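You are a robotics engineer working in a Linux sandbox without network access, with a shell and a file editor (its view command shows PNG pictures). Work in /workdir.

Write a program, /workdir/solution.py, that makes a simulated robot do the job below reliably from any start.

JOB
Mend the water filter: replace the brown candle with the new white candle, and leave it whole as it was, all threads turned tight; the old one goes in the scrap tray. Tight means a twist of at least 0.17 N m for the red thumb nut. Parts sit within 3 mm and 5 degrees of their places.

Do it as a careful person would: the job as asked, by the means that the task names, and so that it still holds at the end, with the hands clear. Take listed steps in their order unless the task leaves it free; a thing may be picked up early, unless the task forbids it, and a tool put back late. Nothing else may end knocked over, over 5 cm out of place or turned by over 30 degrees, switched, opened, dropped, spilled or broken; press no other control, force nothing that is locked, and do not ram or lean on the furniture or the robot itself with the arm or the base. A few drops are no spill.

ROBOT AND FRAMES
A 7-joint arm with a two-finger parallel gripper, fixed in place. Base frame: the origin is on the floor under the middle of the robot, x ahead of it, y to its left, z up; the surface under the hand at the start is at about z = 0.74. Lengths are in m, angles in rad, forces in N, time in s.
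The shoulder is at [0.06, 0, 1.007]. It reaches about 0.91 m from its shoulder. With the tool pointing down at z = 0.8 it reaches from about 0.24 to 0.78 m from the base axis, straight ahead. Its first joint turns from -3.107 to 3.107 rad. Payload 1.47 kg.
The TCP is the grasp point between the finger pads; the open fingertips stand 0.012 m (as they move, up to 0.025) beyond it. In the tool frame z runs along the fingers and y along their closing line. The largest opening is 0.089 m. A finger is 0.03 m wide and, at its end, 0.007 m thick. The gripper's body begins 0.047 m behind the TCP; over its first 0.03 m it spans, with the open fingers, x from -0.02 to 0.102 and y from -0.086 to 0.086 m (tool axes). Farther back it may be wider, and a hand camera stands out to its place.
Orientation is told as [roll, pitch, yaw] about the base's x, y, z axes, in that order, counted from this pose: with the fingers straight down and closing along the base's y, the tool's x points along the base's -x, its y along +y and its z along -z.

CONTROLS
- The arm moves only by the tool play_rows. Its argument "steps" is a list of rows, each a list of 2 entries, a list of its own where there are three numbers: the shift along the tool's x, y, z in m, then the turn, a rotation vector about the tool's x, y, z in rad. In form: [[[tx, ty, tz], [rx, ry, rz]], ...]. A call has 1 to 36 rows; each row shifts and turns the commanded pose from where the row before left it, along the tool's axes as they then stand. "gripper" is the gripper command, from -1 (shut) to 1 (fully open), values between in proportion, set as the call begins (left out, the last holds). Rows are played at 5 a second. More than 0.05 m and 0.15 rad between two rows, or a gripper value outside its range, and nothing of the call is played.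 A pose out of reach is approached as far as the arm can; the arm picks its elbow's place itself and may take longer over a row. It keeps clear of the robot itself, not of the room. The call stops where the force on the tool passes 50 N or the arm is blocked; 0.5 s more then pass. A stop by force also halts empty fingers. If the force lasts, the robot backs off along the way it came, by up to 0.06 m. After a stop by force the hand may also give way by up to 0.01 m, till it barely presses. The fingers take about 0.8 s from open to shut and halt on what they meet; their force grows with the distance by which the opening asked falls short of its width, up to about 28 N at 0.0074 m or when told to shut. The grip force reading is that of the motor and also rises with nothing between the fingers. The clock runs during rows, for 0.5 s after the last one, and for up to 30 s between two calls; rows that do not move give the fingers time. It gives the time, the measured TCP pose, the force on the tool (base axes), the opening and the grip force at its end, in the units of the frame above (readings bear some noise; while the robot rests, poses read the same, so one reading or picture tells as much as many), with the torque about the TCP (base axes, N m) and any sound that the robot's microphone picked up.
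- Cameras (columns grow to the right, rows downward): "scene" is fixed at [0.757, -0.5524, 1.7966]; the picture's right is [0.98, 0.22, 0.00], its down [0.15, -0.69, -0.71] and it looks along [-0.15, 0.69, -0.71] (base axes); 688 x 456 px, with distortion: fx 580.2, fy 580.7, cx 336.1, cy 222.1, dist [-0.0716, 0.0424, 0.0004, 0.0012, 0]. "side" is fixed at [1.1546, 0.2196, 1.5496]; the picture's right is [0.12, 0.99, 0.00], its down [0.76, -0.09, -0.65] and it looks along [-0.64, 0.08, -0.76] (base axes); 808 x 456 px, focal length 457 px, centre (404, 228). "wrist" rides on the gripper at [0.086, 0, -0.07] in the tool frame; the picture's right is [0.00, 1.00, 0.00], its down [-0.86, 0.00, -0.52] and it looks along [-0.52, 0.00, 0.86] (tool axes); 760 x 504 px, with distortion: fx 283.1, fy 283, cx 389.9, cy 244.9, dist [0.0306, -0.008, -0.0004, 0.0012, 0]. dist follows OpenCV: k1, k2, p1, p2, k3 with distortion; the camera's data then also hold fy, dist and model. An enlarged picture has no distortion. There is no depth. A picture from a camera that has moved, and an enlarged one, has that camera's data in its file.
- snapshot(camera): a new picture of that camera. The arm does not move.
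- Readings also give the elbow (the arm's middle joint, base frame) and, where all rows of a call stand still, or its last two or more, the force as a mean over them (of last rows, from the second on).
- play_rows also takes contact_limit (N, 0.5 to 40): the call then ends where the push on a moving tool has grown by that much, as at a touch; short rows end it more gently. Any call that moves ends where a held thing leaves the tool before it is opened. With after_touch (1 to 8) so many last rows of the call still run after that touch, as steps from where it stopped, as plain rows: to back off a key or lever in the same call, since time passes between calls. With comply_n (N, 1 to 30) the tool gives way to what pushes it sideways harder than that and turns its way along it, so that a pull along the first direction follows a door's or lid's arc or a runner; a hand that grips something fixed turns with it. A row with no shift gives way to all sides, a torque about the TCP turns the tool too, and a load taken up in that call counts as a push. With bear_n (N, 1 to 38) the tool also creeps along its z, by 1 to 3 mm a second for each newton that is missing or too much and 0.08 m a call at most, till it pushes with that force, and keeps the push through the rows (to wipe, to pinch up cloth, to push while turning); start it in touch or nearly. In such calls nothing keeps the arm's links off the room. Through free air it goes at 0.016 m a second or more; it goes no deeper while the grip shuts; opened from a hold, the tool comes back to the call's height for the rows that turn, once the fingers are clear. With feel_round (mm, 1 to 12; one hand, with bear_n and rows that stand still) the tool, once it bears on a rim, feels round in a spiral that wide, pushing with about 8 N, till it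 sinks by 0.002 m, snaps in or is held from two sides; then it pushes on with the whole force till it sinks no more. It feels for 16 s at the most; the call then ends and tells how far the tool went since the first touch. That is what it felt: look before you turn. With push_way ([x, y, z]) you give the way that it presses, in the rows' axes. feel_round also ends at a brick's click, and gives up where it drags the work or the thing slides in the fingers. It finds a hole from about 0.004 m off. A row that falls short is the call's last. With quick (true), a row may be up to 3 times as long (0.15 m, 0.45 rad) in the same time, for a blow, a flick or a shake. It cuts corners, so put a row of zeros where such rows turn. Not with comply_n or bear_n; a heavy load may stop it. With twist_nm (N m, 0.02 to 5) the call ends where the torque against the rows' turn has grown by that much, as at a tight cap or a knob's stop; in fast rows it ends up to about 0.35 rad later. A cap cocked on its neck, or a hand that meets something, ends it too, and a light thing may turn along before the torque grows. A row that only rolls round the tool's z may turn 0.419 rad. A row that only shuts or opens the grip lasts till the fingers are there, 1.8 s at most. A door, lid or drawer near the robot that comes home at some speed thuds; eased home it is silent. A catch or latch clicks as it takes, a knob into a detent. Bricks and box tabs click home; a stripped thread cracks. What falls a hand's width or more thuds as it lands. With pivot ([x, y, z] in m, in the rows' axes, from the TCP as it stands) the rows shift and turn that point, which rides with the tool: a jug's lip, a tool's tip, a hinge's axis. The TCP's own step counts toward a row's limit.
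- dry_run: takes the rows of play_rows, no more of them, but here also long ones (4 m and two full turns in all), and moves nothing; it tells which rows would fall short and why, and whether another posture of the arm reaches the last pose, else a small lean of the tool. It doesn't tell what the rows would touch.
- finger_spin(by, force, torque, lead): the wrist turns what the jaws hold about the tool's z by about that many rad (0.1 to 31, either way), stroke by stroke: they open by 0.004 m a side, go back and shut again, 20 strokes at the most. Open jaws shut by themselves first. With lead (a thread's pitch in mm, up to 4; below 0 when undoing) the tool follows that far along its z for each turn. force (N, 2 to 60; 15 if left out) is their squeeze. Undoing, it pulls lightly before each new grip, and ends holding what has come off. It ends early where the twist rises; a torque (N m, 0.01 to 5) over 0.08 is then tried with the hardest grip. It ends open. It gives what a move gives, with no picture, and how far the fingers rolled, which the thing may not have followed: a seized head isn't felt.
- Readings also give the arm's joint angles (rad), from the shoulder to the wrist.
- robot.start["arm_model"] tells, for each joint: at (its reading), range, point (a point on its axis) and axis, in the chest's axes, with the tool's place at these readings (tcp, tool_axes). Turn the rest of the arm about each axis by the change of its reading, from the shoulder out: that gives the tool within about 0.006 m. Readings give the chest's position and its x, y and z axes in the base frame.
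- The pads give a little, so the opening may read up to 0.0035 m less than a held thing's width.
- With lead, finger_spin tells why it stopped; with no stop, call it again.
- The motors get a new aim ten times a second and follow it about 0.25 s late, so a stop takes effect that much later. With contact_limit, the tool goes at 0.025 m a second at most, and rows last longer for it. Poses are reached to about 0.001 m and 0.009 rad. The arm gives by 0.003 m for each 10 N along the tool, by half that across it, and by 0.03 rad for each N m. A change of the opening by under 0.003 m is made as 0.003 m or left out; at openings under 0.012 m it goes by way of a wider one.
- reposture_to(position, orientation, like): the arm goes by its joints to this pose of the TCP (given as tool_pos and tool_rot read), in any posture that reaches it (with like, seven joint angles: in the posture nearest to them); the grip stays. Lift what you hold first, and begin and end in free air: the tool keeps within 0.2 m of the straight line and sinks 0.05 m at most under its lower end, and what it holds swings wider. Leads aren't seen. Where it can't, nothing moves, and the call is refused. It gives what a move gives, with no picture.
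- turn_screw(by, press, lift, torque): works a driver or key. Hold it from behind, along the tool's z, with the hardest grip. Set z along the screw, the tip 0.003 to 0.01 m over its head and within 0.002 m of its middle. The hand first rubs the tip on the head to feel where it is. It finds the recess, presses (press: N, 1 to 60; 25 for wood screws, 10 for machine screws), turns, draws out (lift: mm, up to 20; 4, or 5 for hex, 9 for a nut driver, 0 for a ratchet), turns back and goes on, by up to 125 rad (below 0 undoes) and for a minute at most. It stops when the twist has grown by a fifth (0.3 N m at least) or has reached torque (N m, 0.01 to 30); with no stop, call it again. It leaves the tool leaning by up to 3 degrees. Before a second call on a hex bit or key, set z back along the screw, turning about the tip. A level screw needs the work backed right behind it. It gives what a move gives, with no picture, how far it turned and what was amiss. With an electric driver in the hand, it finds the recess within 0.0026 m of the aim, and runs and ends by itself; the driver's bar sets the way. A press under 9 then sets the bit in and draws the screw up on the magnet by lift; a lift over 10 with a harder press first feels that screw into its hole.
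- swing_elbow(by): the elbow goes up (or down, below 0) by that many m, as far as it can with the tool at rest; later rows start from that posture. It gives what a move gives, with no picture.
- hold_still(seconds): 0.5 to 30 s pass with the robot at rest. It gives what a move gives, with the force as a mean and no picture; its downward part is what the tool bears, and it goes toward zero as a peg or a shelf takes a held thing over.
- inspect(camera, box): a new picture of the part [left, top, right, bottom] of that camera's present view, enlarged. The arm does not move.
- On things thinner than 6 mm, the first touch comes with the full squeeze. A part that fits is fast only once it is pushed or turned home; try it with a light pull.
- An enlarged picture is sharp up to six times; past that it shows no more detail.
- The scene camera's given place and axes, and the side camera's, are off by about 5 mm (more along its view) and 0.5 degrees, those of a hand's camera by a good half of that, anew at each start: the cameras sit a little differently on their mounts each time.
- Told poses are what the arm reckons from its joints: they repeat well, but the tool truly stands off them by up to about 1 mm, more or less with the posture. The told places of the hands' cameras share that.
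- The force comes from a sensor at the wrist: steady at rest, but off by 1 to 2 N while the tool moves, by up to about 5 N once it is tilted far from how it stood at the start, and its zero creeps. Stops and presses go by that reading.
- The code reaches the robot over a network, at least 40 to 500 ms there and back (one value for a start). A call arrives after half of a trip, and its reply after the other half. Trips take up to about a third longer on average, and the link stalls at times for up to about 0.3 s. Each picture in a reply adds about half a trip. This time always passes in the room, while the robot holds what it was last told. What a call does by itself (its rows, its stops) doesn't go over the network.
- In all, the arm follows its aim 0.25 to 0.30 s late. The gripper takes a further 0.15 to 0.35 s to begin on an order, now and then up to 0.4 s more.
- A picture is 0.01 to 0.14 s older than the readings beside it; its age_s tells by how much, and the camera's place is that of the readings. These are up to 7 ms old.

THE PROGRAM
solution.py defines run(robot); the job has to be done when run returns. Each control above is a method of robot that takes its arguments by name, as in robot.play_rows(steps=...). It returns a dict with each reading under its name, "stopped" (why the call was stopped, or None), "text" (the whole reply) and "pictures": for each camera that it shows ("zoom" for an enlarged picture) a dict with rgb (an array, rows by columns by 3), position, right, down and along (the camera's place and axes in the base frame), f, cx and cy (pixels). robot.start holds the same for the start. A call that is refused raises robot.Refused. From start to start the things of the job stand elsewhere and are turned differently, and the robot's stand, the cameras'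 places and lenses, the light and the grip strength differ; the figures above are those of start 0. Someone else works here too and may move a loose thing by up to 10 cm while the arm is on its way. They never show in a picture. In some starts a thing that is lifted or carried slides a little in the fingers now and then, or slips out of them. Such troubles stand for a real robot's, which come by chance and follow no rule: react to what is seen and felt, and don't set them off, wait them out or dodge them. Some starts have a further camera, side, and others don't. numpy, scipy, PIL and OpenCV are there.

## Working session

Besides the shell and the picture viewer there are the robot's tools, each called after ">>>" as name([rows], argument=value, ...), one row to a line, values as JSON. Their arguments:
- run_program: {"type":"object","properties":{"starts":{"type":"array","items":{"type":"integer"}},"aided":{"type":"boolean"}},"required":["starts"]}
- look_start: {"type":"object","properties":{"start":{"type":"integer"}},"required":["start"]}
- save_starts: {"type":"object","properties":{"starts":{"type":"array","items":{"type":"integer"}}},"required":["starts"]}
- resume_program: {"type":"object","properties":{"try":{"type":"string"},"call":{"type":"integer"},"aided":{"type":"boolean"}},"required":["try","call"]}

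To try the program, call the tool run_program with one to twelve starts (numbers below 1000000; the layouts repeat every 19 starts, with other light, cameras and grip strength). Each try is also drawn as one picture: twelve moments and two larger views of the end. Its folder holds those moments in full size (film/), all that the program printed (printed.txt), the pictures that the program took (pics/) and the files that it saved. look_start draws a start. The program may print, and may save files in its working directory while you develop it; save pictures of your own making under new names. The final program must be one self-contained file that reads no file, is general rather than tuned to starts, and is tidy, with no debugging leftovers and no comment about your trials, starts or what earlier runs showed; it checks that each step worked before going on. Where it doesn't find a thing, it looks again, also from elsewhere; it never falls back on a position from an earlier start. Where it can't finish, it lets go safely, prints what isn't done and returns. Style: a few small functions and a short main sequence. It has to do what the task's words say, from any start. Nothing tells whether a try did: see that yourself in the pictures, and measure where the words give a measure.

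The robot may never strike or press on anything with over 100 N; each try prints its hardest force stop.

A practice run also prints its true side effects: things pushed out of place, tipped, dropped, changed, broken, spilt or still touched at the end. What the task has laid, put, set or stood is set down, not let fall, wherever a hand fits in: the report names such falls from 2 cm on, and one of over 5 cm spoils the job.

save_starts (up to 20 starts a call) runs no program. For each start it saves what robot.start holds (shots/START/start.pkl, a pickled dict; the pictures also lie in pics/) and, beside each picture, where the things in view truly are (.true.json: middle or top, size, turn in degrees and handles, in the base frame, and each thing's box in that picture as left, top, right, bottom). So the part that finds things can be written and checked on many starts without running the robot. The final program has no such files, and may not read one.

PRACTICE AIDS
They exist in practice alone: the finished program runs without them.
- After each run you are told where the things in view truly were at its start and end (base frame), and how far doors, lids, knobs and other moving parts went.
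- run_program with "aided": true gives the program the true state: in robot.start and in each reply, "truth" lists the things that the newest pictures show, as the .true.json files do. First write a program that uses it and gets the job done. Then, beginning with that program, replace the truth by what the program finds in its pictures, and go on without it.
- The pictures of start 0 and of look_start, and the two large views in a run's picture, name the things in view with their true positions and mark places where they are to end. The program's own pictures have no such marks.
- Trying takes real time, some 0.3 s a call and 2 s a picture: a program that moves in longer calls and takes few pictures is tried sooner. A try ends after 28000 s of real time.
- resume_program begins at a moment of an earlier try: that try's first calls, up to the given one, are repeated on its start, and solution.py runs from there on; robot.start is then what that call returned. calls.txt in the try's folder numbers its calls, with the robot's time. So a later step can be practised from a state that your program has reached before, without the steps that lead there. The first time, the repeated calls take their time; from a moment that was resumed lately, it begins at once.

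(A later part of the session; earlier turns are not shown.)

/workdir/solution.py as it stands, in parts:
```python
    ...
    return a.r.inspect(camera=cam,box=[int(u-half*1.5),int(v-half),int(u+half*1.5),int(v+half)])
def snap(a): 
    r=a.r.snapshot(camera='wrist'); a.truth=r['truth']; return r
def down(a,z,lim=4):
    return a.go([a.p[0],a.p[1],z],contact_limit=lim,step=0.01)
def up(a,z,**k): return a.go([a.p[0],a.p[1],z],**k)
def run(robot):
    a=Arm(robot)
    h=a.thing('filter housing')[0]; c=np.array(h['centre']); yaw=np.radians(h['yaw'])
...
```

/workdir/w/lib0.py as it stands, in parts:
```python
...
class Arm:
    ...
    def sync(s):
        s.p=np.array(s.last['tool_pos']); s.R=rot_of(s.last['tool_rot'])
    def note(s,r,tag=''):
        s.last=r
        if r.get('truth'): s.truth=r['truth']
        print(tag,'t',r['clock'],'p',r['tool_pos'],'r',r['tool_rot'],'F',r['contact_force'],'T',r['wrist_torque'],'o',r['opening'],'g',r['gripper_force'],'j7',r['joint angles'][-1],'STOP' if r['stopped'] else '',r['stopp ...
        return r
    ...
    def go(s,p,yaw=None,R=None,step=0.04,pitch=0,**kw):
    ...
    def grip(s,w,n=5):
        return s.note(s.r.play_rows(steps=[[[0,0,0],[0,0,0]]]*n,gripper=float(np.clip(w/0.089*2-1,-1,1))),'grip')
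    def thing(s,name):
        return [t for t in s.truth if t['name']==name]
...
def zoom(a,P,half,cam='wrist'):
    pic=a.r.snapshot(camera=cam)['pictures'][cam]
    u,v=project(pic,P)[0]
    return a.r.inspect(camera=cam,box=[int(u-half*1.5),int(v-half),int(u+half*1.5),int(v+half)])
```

View /workdir/w/m1.png

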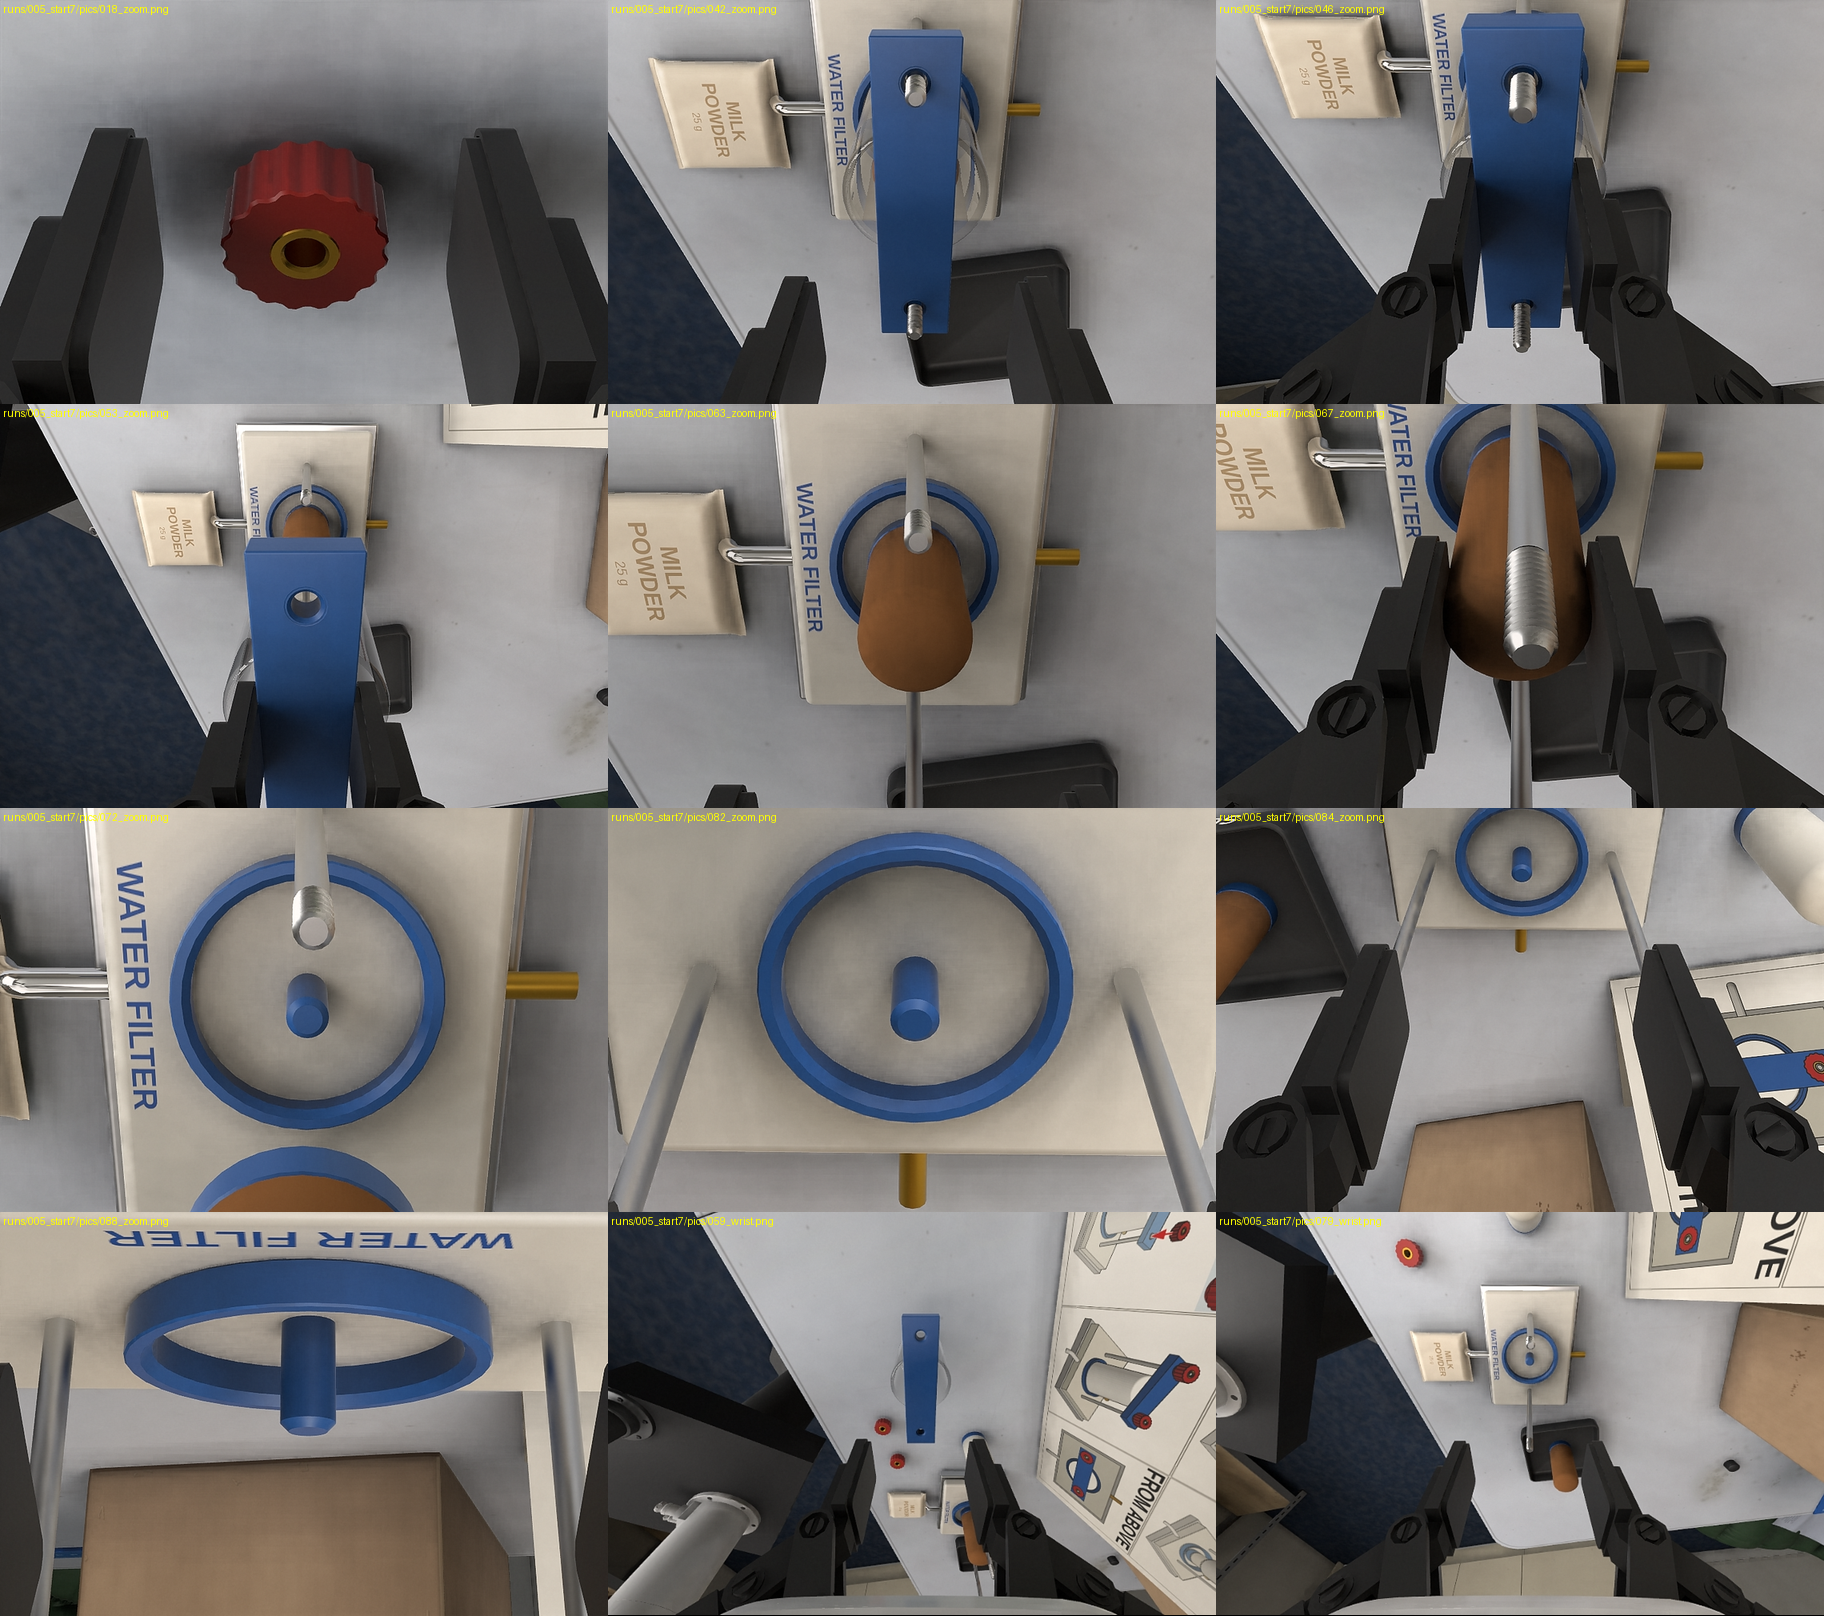

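```bash
cd /workdir; tail -8 runs/005_start7/calls.txt; python3 - <<'E'
s=open('w/lib0.py').read()
s=s.replace("    return a.r.inspect(camera=cam,box=[int(u-half*1.5),int(v-half),int(u+half*1.5),int(v+half)])","    u=np.clip(u,half*1.5,759-half*1.5); v=np.clip(v,half,503-half)\n    return a.r.inspect(camera=cam,box=[int(u-half*1.5),int(v-half),int(u+half*1.5),int(v+half)])")
s+='''
def snap(a): 
    r=a.r.snapshot(camera='wrist'); a.truth=r.get('truth'); return r
def down(a,z,lim=4):
    return a.go([a.p[0],a.p[1],z],contact_limit=lim,step=0.01)
def up(a,z,**k): return a.go([a.p[0],a.p[1],z],**k)
'''
open('w/lib0.py','w').write(s)
E
cat w/lib0.py > solution.py; cat >> solution.py <<'E'
def run(robot):
    a=Arm(robot)
    c=np.array([0.4403,0.2758,0.821]); yaw=np.radians(-59)
    nuts=[np.array([0.4166,0.3154,0.88]),np.array([0.4643,0.2361,0.88])]
    w=np.array([0.365,0.391,0.78])
    f=np.array([-np.sin(yaw),np.cos(yaw),0])
    spots=[(0.28,0.299),(0.229,0.349)]; hs=(0.2212,0.4706)
    a.go([c[0],c[1],0.97]-0.11*f,yaw+np.pi/2)
    a.go([w[0],w[1],0.97],yaw); snap(a)
    up(a,0.86); snap(a); down(a,0.822); a.grip(0); zoom(a,w,120); up(a,0.98)
    a.go([c[0],c[1],0.98],yaw); up(a,0.895); zoom(a,c,120)
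    down(a,0.845,6); snap(a); print(a.thing('white candle'))
    a.grip(0.055); up(a,0.95)
    a.go([hs[0],hs[1],0.95],yaw); up(a,0.88); down(a,0.857); a.grip(0); up(a,1.02)
    a.go([c[0],c[1],1.02],yaw); up(a,0.93,step=0.02); zoom(a,c+[0,0,0.07],150); down(a,0.87,6); snap(a); print(a.thing('filter housing'))
    a.grip(0.05); up(a,0.95)
    n=nuts[0]; s=spots[0]
    a.go([s[0],s[1],0.95],yaw); up(a,0.79); down(a,0.766); a.grip(0); up(a,0.95)
    a.go([n[0],n[1],0.95],yaw); up(a,0.925); zoom(a,n,70);  down(a,0.90,3); zoom(a,n,70)
    for i in range(5):
        r=robot.finger_spin(by=31,force=20,lead=1.5,torque=0.25)
        a.note(r,'spin'); print(r['text']); zoom(a,n,70); snap(a); print(a.thing('red thumb nut'))
        if r['stopped']: break
E
```

```text
73 444.6 s inspect
74 444.7 s snapshot
75 444.8 s inspect
76 446.4 s play_rows
77 448.1 s play_rows
78 448.2 s snapshot
79 448.3 s inspect
80 448.4 s snapshot
```

>>> resume_program(try="runs/005_start7", call=78, aided=true)

```text
start 7: the program ran to its end; ended at 659 s after 55 calls; force stops 0; side effects: none; picture: runs/006_start7/film.png
truly, at the start (base frame, m): filter base middle [0.434, 0.272, 0.814], turned -59.0 degrees; white candle middle [0.365, 0.391, 0.78], turned -44.0 degrees; filter housing middle [0.44, 0.276, 0.821], turned -59.0 degrees; red thumb nut middle [0.417, 0.315, 0.88], turned -59.0 degrees; red thumb nut middle [0.464, 0.236, 0.88], turned -59.0 degrees; brown candle middle [0.44, 0.276, 0.81], turned -59.0 degrees; scrap tray top [0.573, 0.157, 0.744], turned -50.0 degrees; milk powder sachet middle [0.348, 0.209, 0.748], turned -59.0 degrees; scrap tray middle [0.573, 0.157, 0.751], turned -50.0 degrees; locking tongue middle [0.72, 0.575, 1.017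], turned to -6.0 degrees (shut 0.0, open 60.0); locking tab middle [0.728, 0.567, 1.001], turned to -0.0 degrees (shut 0.0, open 90.0); water filter leaflet middle [0.42, 0.59, 0.883], turned -49.0 degrees; cardboard box lid middle [0.884, 0.4, 1.029], turned to 179.5 degrees (shut 0.0, open 180.0)
truly, at the end (base frame, m): filter base middle [0.434, 0.272, 0.814], turned -59.0 degrees; white candle middle [0.44, 0.276, 0.81], turned -44.0 degrees; filter housing middle [0.44, 0.276, 0.822], turned -59.0 degrees; red thumb nut middle [0.417, 0.315, 0.88], turned -148.0 degrees; red thumb nut middle [0.229, 0.349, 0.747], turned -61.0 degrees; brown candle middle [0.572, 0.157, 0.784], turned -60.0 degrees; scrap tray top [0.573, 0.157, 0.744], turned -50.0 degrees; milk powder sachet middle [0.348, 0.209, 0.748], turned -59.0 degrees; scrap tray middle [0.573, 0.157, 0.751], turned -50.0 degrees; water filter leaflet middle [0.42, 0.59, 0.883], turned -49.0 degrees; locking tab middle [0.728, 0.567, 1.001], turned to -0.0 degrees (shut 0.0, open 90.0); locking tongue middle [0.72, 0.575, 1.017], turned to -6.0 degrees (shut 0.0, open 60.0); tall cardboard box middle [0.788, 0.504, 0.885], turned -45.0 degrees; peanut bag middle [0.805, 0.523, 0.902], turned -45.0 degrees
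truly, parts that move: locking tongue turns from 0 (shut) to 60 (open) degrees: -6 at the start, -6 to -6 on the way, -6 at the end; locking tab turns from 0 (shut) to 90 (open) degrees: -0 at the start, -0 to -0 on the way, -0 at the end; cardboard box lid turns from 0 (shut) to 180 (open) degrees: 179.5 at the start, 179.5 to 179.5 on the way, 179.5 at the end; lamp shade turns from -50 (shut) to 40 (open) degrees: 0 at the start, 0 to 0 on the way, 0 at the end; lamp gooseneck turns from -70 (shut) to 70 (open) degrees: 0 at the start, 0 to 0 on the way, 0 at the end; lamp neck turns from -35 (shut) to 30 (open) degrees: 0.2 at the start, 0.2 to 0.2 on the way, 0.2 at the end; tuck flap turns from 0 (shut) to 90 (open) degrees: 3 at the start, 3 to 3 on the way, 3 at the end
ce: [-0.2, 0.4, 0.2]
mean force: [0.11, 0.38, 0.04]
wrist_torque: [-0.05, -0.02, 0.01]
opening: 0.036
gripper_force: 0.0
joint angles: [0.593, 0.089, 0.133, 2.129, -0.012, 0.915, 2.646]
elbow: [0.121, 0.0489, 1.294]
chest position: [0.0001, 0.0, 1.0069]
chest axes: [[1.0, 0.0, 0.0], [0.0, 1.0, 0.0], [0.0, 0.0, 1.0]]
fingers rolled: 19.722
strokes: 7
[{'name': 'red thumb nut', 'centre': [0.417, 0.315, 0.883], 'size': [0.024, 0.024, 0.015], 'yaw': -111.0, 'tilt': 0, 'foot_top_z': [0.876, 0.891]}, {'name': 'red thumb nut', 'centre': [0.229, 0.349, 0.747], 'size': [0.024, 0.024, 0.015], 'yaw': -61.0, 'tilt': 0, 'foot_top_z': [0.74, 0.755]}]
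spin t 623.9 p [0.4166, 0.3152, 0.9005] r [-0.014, -0.002, 1.224] F [-0.2, 0.1, 0.2] T [-0.02, -0.03, 0.01] o 0.0357 g 0.1 j7 2.674  
clock: 623.9
tool_pos: [0.4166, 0.3152, 0.9005]
tool_rot: [-0.014, -0.002, 1.224]
contact_force: [-0.2, 0.1, 0.2]
mean force: [-0.15, 0.29, 0.18]
wrist_torque: [-0.02, -0.03, 0.01]
opening: 0.0357
gripper_force: 0.1
joint angles: [0.518, 0.094, 0.215, 2.135, -0.04, 0.908, 2.674]
elbow: [0.123, 0.0489, 1.294]
chest position: [0.0001, 0.0, 1.0069]
chest axes: [[1.0, 0.0, 0.0], [0.0, 1.0, 0.0], [0.0, 0.0, 1.0]]
fingers rolled: 15.708
strokes: 6
[{'name': 'red thumb nut', 'centre': [0.417, 0.315, 0.881], 'size': [0.024, 0.024, 0.015], 'yaw': 69.0, 'tilt': 0, 'foot_top_z': [0.873, 0.888]}, {'name': 'red thumb nut', 'centre': [0.229, 0.349, 0.747], 'size': [0.024, 0.024, 0.015], 'yaw': -61.0, 'tilt': 0, 'foot_top_z': [0.74, 0.755]}]
spin t 658.9 p [0.4167, 0.3158, 0.8991] r [0.005, 0.003, -1.738] F [0.2, 0.2, 0.1] T [-0.02, 0.03, 0.01] o 0.0363 g 0.0 j7 -0.639 STOP the twist at the wrist rose to the torque asked for
clock: 658.9
tool_pos: [0.4167, 0.3158, 0.8991]
tool_rot: [0.005, 0.003, -1.738]
contact_force: [0.2, 0.2, 0.1]
mean force: [0.08, 0.27, 0.1]
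wrist_torque: [-0.02, 0.03, 0.01]
opening: 0.0363
gripper_force: 0.0
joint angles: [0.351, 0.105, 0.382, 2.131, -0.052, 0.908, -0.639]
elbow: [0.1271, 0.0459, 1.2931]
chest position: [0.0001, 0.0, 1.0069]
chest axes: [[1.0, 0.0, 0.0], [0.0, 1.0, 0.0], [0.0, 0.0, 1.0]]
fingers rolled: 3.735
strokes: 4
stopped: the twist at the wrist rose to the torque asked for
[{'name': 'red thumb nut', 'centre': [0.417, 0.315, 0.88], 'size': [0.024, 0.024, 0.015], 'yaw': -148.0, 'tilt': 0, 'foot_top_z': [0.873, 0.888]}, {'name': 'red thumb nut', 'centre': [0.229, 0.349, 0.747], 'size': [0.024, 0.024, 0.015], 'yaw': -61.0, 'tilt': 0, 'foot_top_z': [0.74, 0.755]}]
```

```bash
cd /workdir; d=$(ls -d runs/* | tail -1); cut -c1-250 $d/printed.txt | grep -v -e ^chest -e ^elbow -e ^joint; ls $d/pics/*.png | xargs -n1 basename | tr '\n' ' '
```

```text
go t 450.2 p [0.3452, 0.2181, 0.9701] r [-0.002, -0.007, 0.545] F [-0.3, 0.2, 0.5] T [-0.03, -0.03, 0.01] o 0.0597 g 0.1 j7 -2.876  
go t 453.2 p [0.3645, 0.3906, 0.9709] r [0.005, -0.002, -1.033] F [-0.5, 0.3, 0.1] T [-0.05, -0.07, 0.01] o 0.0597 g 0.0 j7 -1.208  
go t 454.5 p [0.3651, 0.3906, 0.861] r [0.005, -0.002, -1.03] F [-0.2, 0.6, 0.5] T [-0.07, -0.04, 0.01] o 0.0597 g 0.2 j7 -1.229  
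go t 456.7 p [0.365, 0.3907, 0.8227] r [0.005, -0.002, -1.032] F [-0.3, 0.1, 0.1] T [-0.01, -0.06, 0.02] o 0.0597 g 0.1 j7 -1.257  
grip t 458.9 p [0.365, 0.3907, 0.8229] r [0.005, -0.002, -1.032] F [-0.6, -0.2, 0.5] T [-0.01, -0.04, 0.02] o 0.0357 g 28.2 j7 -1.257  
go t 460.5 p [0.3644, 0.3899, 0.9803] r [0.003, -0.004, -1.03] F [-0.1, 0.3, -1.0] T [-0.04, -0.01, 0.01] o 0.0357 g 28.0 j7 -1.211  
go t 461.9 p [0.4398, 0.275, 0.9805] r [0.005, -0.002, -1.03] F [0.0, 0.5, -0.9] T [-0.07, -0.01, 0.02] o 0.0357 g 27.5 j7 -1.48  
go t 463.1 p [0.4407, 0.2753, 0.8958] r [0.005, -0.002, -1.032] F [0.2, 0.6, -0.5] T [-0.07, 0.03, 0.01] o 0.0357 g 28.0 j7 -1.503  
go t 466.0 p [0.441, 0.2756, 0.8528] r [0.005, -0.002, -1.032] F [-0.4, -0.2, 0.6] T [-0.04, -0.02, 0.02] o 0.0357 g 27.9 j7 -1.524 STOP stopped in row 6: the force on the tool changed by as much as was asked; the commanded pose now lies on the row's
[{'name': 'white candle', 'centre': [0.44, 0.276, 0.81], 'size': [0.036, 0.036, 0.08], 'yaw': -44.0, 'tilt': 0, 'foot_top_z': [0.77, 0.85]}]
grip t 468.3 p [0.441, 0.2757, 0.8528] r [0.005, -0.002, -1.032] F [-0.2, 0.1, -0.1] T [-0.01, -0.04, 0.01] o 0.0543 g 0.0 j7 -1.524  
go t 469.5 p [0.4407, 0.2747, 0.9495] r [0.005, -0.002, -1.03] F [-0.3, 0.2, -0.5] T [-0.03, -0.04, 0.02] o 0.0543 g 0.1 j7 -1.487  
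go t 471.6 p [0.2207, 0.4697, 0.9505] r [-0.002, 0.0, -1.024] F [0.0, 0.6, -0.1] T [-0.07, 0.0, 0.01] o 0.0543 g 0.1 j7 -0.869  
go t 472.6 p [0.2202, 0.4698, 0.8803] r [-0.001, 0.002, -1.023] F [0.0, 0.2, 0.2] T [-0.01, 0.01, 0.02] o 0.0543 g 0.1 j7 -0.86  
go t 474.1 p [0.2206, 0.4694, 0.8572] r [-0.002, 0.002, -1.024] F [0.0, 0.3, -0.2] T [-0.05, -0.01, 0.01] o 0.0543 g 0.1 j7 -0.873  
grip t 476.3 p [0.2205, 0.4695, 0.8575] r [0.0, 0.003, -1.024] F [-0.5, 0.0, 1.4] T [-0.02, -0.06, 0.01] o 0.0279 g 27.5 j7 -0.873  
go t 478.1 p [0.2201, 0.469, 1.0206] r [-0.002, 0.003, -1.024] F [-0.3, 0.2, -1.1] T [-0.04, -0.03, 0.02] o 0.0279 g 27.6 j7 -0.876  
go t 480.2 p [0.4404, 0.2743, 1.0193] r [0.001, 0.002, -1.024] F [-0.5, 0.5, -1.2] T [-0.07, -0.09, 0.0] o 0.0279 g 27.8 j7 -1.489  
go t 481.8 p [0.4397, 0.2752, 0.9298] r [0.003, 0.0, -1.024] F [0.0, 0.3, -1.1] T [-0.04, 0.0, 0.02] o 0.0279 g 27.9 j7 -1.496  
go t 484.8 p [0.4408, 0.2754, 0.8874] r [0.003, 0.0, -1.024] F [-0.3, 0.2, 0.7] T [-0.06, -0.02, 0.01] o 0.0279 g 28.3 j7 -1.508 STOP stopped in row 7: the force on the tool changed by as much as was asked; the commanded pose now lies on the row's li
[{'name': 'filter housing', 'centre': [0.441, 0.275, 0.821], 'size': [0.12, 0.056, 0.103], 'yaw': -59.0, 'tilt': 0, 'foot_top_z': [0.77, 0.873]}]
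grip t 487.1 p [0.4408, 0.2754, 0.8874] r [0.003, 0.0, -1.024] F [-0.1, 0.3, 0.3] T [-0.03, -0.02, 0.01] o 0.0504 g 0.0 j7 -1.508  
go t 488.2 p [0.4406, 0.2747, 0.9507] r [0.003, 0.0, -1.024] F [-0.3, 0.3, 0.2] T [-0.04, -0.04, 0.0] o 0.0504 g 0.1 j7 -1.494  
go t 489.8 p [0.2791, 0.2986, 0.9508] r [0.001, 0.0, -1.026] F [-0.4, 0.3, 0.2] T [-0.04, -0.05, 0.02] o 0.0504 g 0.0 j7 -1.178  
go t 491.2 p [0.2788, 0.2994, 0.7906] r [-0.001, 0.0, -1.028] F [0.1, 0.9, 0.2] T [-0.12, 0.01, 0.02] o 0.0504 g 0.0 j7 -1.175  
go t 492.7 p [0.2788, 0.2993, 0.7667] r [0.0, 0.0, -1.028] F [0.1, 0.3, 0.1] T [-0.03, 0.02, 0.02] o 0.0504 g 0.0 j7 -1.168  
grip t 494.9 p [0.2787, 0.2992, 0.7667] r [0.0, 0.0, -1.034] F [0.0, 0.4, 0.3] T [-0.05, 0.01, 0.01] o 0.024 g 28.2 j7 -1.164  
go t 496.5 p [0.2787, 0.2988, 0.9492] r [-0.001, 0.0, -1.032] F [-0.2, 0.1, -0.6] T [-0.03, -0.02, 0.02] o 0.024 g 27.6 j7 -1.169  
go t 498.0 p [0.4164, 0.3151, 0.9494] r [0.0, 0.0, -1.033] F [-0.1, 0.3, -0.2] T [-0.05, -0.01, 0.01] o 0.024 g 27.8 j7 -1.389  
go t 498.8 p [0.4161, 0.3152, 0.9254] r [0.0, 0.0, -1.031] F [0.0, 0.7, 0.7] T [-0.09, 0.01, 0.01] o 0.024 g 27.9 j7 -1.393  
go t 500.8 p [0.4166, 0.3161, 0.9056] r [0.002, 0.002, -1.031] F [0.2, 0.7, 0.7] T [-0.03, -0.03, 0.02] o 0.024 g 28.0 j7 -1.395 STOP stopped in row 3: the force on the tool changed by as much as was asked; the commanded pose now lies on the row's li
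spin t 563.0 p [0.417, 0.3155, 0.9041] r [-0.004, -0.009, 1.229] F [-0.2, 0.4, 0.2] T [-0.05, -0.02, 0.01] o 0.036 g 0.0 j7 2.646  
clock: 563.0
tool_pos: [0.417, 0.3155, 0.9041]
tool_rot: [-0.004, -0.009, 1.229]
contact_force: [-0.2, 0.4, 0.2]
mean force: [0.11, 0.38, 0.04]
wrist_torque: [-0.05, -0.02, 0.01]
opening: 0.036
gripper_force: 0.0
fingers rolled: 19.722
strokes: 7
[{'name': 'red thumb nut', 'centre': [0.417, 0.315, 0.883], 'size': [0.024, 0.024, 0.015], 'yaw': -111.0, 'tilt': 0, 'foot_top_z': [0.876, 0.891]}, {'name': 'red thumb nut', 'centre': [0.229, 0.349, 0.747], 'size': [0.024, 0.024, 0.015], 'yaw': -61.0
spin t 623.9 p [0.4166, 0.3152, 0.9005] r [-0.014, -0.002, 1.224] F [-0.2, 0.1, 0.2] T [-0.02, -0.03, 0.01] o 0.0357 g 0.1 j7 2.674  
clock: 623.9
tool_pos: [0.4166, 0.3152, 0.9005]
tool_rot: [-0.014, -0.002, 1.224]
contact_force: [-0.2, 0.1, 0.2]
mean force: [-0.15, 0.29, 0.18]
wrist_torque: [-0.02, -0.03, 0.01]
opening: 0.0357
gripper_force: 0.1
fingers rolled: 15.708
strokes: 6
[{'name': 'red thumb nut', 'centre': [0.417, 0.315, 0.881], 'size': [0.024, 0.024, 0.015], 'yaw': 69.0, 'tilt': 0, 'foot_top_z': [0.873, 0.888]}, {'name': 'red thumb nut', 'centre': [0.229, 0.349, 0.747], 'size': [0.024, 0.024, 0.015], 'yaw': -61.0, 
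spin t 658.9 p [0.4167, 0.3158, 0.8991] r [0.005, 0.003, -1.738] F [0.2, 0.2, 0.1] T [-0.02, 0.03, 0.01] o 0.0363 g 0.0 j7 -0.639 STOP the twist at the wrist rose to the torque asked for
clock: 658.9
tool_pos: [0.4167, 0.3158, 0.8991]
tool_rot: [0.005, 0.003, -1.738]
contact_force: [0.2, 0.2, 0.1]
mean force: [0.08, 0.27, 0.1]
wrist_torque: [-0.02, 0.03, 0.01]
opening: 0.0363
gripper_force: 0.0
fingers rolled: 3.735
strokes: 4
stopped: the twist at the wrist rose to the torque asked for
[{'name': 'red thumb nut', 'centre': [0.417, 0.315, 0.88], 'size': [0.024, 0.024, 0.015], 'yaw': -148.0, 'tilt': 0, 'foot_top_z': [0.873, 0.888]}, {'name': 'red thumb nut', 'centre': [0.229, 0.349, 0.747], 'size': [0.024, 0.024, 0.015], 'yaw': -61.0,
088_wrist.png 091_wrist.png 094_wrist.png 097_wrist.png 098_zoom.png 102_wrist.png 103_zoom.png 105_wrist.png 116_wrist.png 117_zoom.png 119_wrist.png 129_wrist.png 130_zoom.png 132_wrist.png 133_zoom.png 136_wrist.png 137_zoom.png 138_wrist.png 141_wrist.png 142_zoom.png 143_wrist.png 146_wrist.png 147_zoom.png 148_wrist.png 
```

```bash
cd /workdir; cat w/lib0.py > solution.py; cat >> solution.py <<'E'
Z=[[0,0,0],[0,0,0]]
def roll(a,by,lead=0.0,grip=None,rate=0.41,tail=0,**kw):
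    n=int(np.ceil(abs(by)/rate))
    rows=[[[0,0,lead*by/n/2/np.pi],[0,0,by/n]]]*n+[Z]*tail
    if grip is not None: rows=[Z]+rows; kw['gripper']=grip
    r=a.note(a.r.play_rows(steps=rows,**kw),'roll %.2f'%by); print('     ',r['joint angles'])
    return r
def run(robot):
    a=Arm(robot)
    c=np.array([0.4403,0.2758,0.821]); yaw=np.radians(-59)
    nuts=[np.array([0.4166,0.3154,0.88]),np.array([0.4643,0.2361,0.88])]
    w=np.array([0.365,0.391,0.78])
    f=np.array([-np.sin(yaw),np.cos(yaw),0])
    spots=[(0.28,0.299),(0.229,0.349)]; hs=(0.2212,0.4706)
    a.go([c[0],c[1],0.97]-0.11*f,yaw+np.pi/2)
    a.go([hs[0],hs[1],0.97],yaw); up(a,0.88); down(a,0.857); a.grip(0); up(a,1.02)
    a.go([c[0],c[1],1.02],yaw); up(a,0.93,step=0.02); down(a,0.87,6)
    a.grip(0.05); up(a,0.95)
    n=nuts[0]; s=spots[0]
    a.go([s[0],s[1],0.95],yaw); up(a,0.79); down(a,0.766); a.grip(0); up(a,0.95)
    a.go([n[0],n[1],0.95],yaw+1.0); up(a,0.925); down(a,0.90,3)
    G=0.034/0.089*2-1
    for i in range(12):
        r=roll(a,4.6,0.001,-1,twist_nm=0.1)
        if r['stopped']: break
        r=roll(a,-4.6,0,G)
    a.note(robot.hold_still(seconds=0.5))
    for i in range(14):
        r=roll(a,0.04,0.001)
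        if abs(r['wrist_torque'][2])>0.3: break
    a.note(robot.hold_still(seconds=1))
    snap(a); print(a.thing('red thumb nut'),a.thing('filter base'))
    a.grip(0.034,1); a.grip(0,1)
    for i in range(14):
        r=roll(a,-0.02,0.001)
    a.grip(0.034,1); a.grip(0,1)
    for i in range(25):
        r=roll(a,0.06,0.001)
        if 'crack' in r['text']: print(r['text']); break
    snap(a); print(a.thing('red thumb nut'),a.thing('filter base'))
    a.grip(0.034,1); a.grip(0,1); a.sync()
    for i in range(8):
        a.note(robot.play_rows(steps=[[[0,0.0007,0],[0,0,0]]]))
    snap(a); print(a.thing('red thumb nut'),a.thing('filter base'))
E
```

```text
(no output)
```

>>> resume_program(try="runs/005_start7", call=78, aided=true)

```text
start 7: the program ran to its end; ended at 601 s after 98 calls; force stops 0; side effects: wf nut0 is still touched; picture: runs/007_start7/film.png
truly, at the start (base frame, m): filter base middle [0.434, 0.272, 0.814], turned -59.0 degrees; white candle middle [0.365, 0.391, 0.78], turned -44.0 degrees; filter housing middle [0.44, 0.276, 0.821], turned -59.0 degrees; red thumb nut middle [0.417, 0.315, 0.88], turned -59.0 degrees; red thumb nut middle [0.464, 0.236, 0.88], turned -59.0 degrees; brown candle middle [0.44, 0.276, 0.81], turned -59.0 degrees; scrap tray top [0.573, 0.157, 0.744], turned -50.0 degrees; milk powder sachet middle [0.348, 0.209, 0.748], turned -59.0 degrees; scrap tray middle [0.573, 0.157, 0.751], turned -50.0 degrees; locking tongue middle [0.72, 0.575, 1.017], turned to -6.0 degrees (shut 0.0, open 60.0); locking tab middle [0.728, 0.567, 1.001], turned to -0.0 degrees (shut 0.0, open 90.0); water filter leaflet middle [0.42, 0.59, 0.883], turned -49.0 degrees; cardboard box lid middle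 [0.884, 0.4, 1.029], turned to 179.5 degrees (shut 0.0, open 180.0)
truly, at the end (base frame, m): filter base middle [0.434, 0.272, 0.814], turned -59.0 degrees; white candle middle [0.365, 0.391, 0.78], turned -44.0 degrees; filter housing middle [0.141, 0.484, 0.768], turned -109.0 degrees; red thumb nut middle [0.417, 0.315, 0.88], turned -4.0 degrees; red thumb nut middle [0.229, 0.349, 0.747], turned -61.0 degrees; brown candle middle [0.572, 0.157, 0.784], turned -60.0 degrees; scrap tray top [0.573, 0.157, 0.744], turned -50.0 degrees; milk powder sachet middle [0.348, 0.209, 0.748], turned -59.0 degrees; scrap tray middle [0.573, 0.157, 0.751], turned -50.0 degrees; water filter leaflet middle [0.42, 0.59, 0.883], turned -49.0 degrees; locking tab middle [0.728, 0.567, 1.001], turned to -0.0 degrees (shut 0.0, open 90.0); tall cardboard box middle [0.788, 0.504, 0.885], turned -45.0 degrees; locking tongue middle [0.72, 0.575, 1.017], turned to -6.0 degrees (shut 0.0, open 60.0); peanut bag middle [0.805, 0.523, 0.902], turned -45.0 degrees
truly, parts that move: locking tongue turns from 0 (shut) to 60 (open) degrees: -6 at the start, -6 to -6 on the way, -6 at the end; locking tab turns from 0 (shut) to 90 (open) degrees: -0 at the start, -0 to -0 on the way, -0 at the end; cardboard box lid turns from 0 (shut) to 180 (open) degrees: 179.5 at the start, 179.5 to 179.5 on the way, 179.5 at the end; lamp shade turns from -50 (shut) to 40 (open) degrees: 0 at the start, 0 to 0 on the way, 0 at the end; lamp gooseneck turns from -70 (shut) to 70 (open) degrees: 0 at the start, 0 to 0 on the way, 0 at the end; lamp neck turns from -35 (shut) to 30 (open) degrees: 0.2 at the start, 0.2 to 0.2 on the way, 0.2 at the end
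0.6, 0.4] T [-0.06, -0.01, 0.38] o 0.0237 g 27.5 j7 -0.375  
      [0.525, 0.11, 0.202, 2.131, -0.024, 0.902, -0.375]
roll 0.06 t 592.2 p [0.4172, 0.316, 0.8943] r [-0.002, -0.002, -2.086] F [0.1, 0.4, 0.3] T [-0.03, 0.01, 0.3] o 0.0237 g 27.4 j7 -0.312  
      [0.529, 0.112, 0.199, 2.128, -0.026, 0.906, -0.312]
[{'name': 'red thumb nut', 'centre': [0.417, 0.315, 0.88], 'size': [0.024, 0.024, 0.015], 'yaw': -4.0, 'tilt': 0, 'foot_top_z': [0.873, 0.888]}, {'name': 'red thumb nut', 'centre': [0.229, 0.349, 0.747], 'size': [0.024, 0.024, 0.015], 'yaw': -61.0, 'tilt': 0, 'foot_top_z': [0.74, 0.755]}] [{'name': 'filter base', 'centre': [0.434, 0.272, 0.814], 'size': [0.15, 0.151, 0.148], 'yaw': -59.0, 'tilt': 0, 'foot_top_z': [0.74, 0.888]}]
grip t 593.5 p [0.4173, 0.316, 0.8943] r [-0.002, -0.002, -2.096] F [0.1, 0.4, 0.6] T [-0.06, 0.03, 0.01] o 0.0336 g 0.1 j7 -0.302  
grip t 594.7 p [0.4172, 0.316, 0.8943] r [-0.002, -0.002, -2.096] F [0.0, 0.6, 0.5] T [-0.1, 0.02, 0.01] o 0.0237 g 28.2 j7 -0.302  
 t 595.5 p [0.4172, 0.316, 0.8943] r [-0.002, -0.002, -2.096] F [0.1, 0.3, 0.6] T [-0.05, 0.03, 0.01] o 0.0237 g 28.3 j7 -0.302  
 t 596.3 p [0.4173, 0.316, 0.8943] r [-0.002, -0.002, -2.095] F [-1.4, 2.9, 0.1] T [-0.06, -0.01, -0.01] o 0.0237 g 27.7 j7 -0.304  
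 t 597.1 p [0.4173, 0.316, 0.8943] r [-0.002, -0.002, -2.095] F [-3.2, 2.8, 0.6] T [-0.06, -0.01, -0.04] o 0.0237 g 28.0 j7 -0.304  
 t 597.9 p [0.4173, 0.316, 0.8943] r [-0.002, -0.002, -2.095] F [-3.1, 2.6, 0.7] T [-0.04, 0.02, -0.05] o 0.0237 g 28.2 j7 -0.304  
 t 598.7 p [0.4173, 0.316, 0.8943] r [-0.002, -0.004, -2.095] F [-5.0, 2.1, 1.4] T [-0.04, -0.04, -0.09] o 0.0237 g 27.9 j7 -0.304  
 t 599.5 p [0.4173, 0.316, 0.8943] r [0.0, -0.004, -2.093] F [-6.0, 4.7, 1.1] T [-0.17, -0.06, -0.03] o 0.0237 g 27.7 j7 -0.304  
 t 600.2 p [0.4173, 0.316, 0.8943] r [0.0, -0.003, -2.091] F [-5.9, 4.5, 1.2] T [-0.12, -0.03, -0.05] o 0.0237 g 27.8 j7 -0.305  
 t 601.0 p [0.4174, 0.316, 0.8943] r [-0.001, -0.005, -2.091] F [-7.5, 4.6, 1.5] T [-0.16, -0.04, -0.02] o 0.0237 g 28.0 j7 -0.307  
[{'name': 'red thumb nut', 'centre': [0.417, 0.315, 0.88], 'size': [0.024, 0.024, 0.015], 'yaw': -4.0, 'tilt': 0, 'foot_top_z': [0.873, 0.888]}, {'name': 'red thumb nut', 'centre': [0.229, 0.349, 0.747], 'size': [0.024, 0.024, 0.015], 'yaw': -61.0, 'tilt': 0, 'foot_top_z': [0.74, 0.755]}] [{'name': 'filter base', 'centre': [0.434, 0.272, 0.814], 'size': [0.15, 0.151, 0.148], 'yaw': -59.0, 'tilt': 0, 'foot_top_z': [0.74, 0.888]}]
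```

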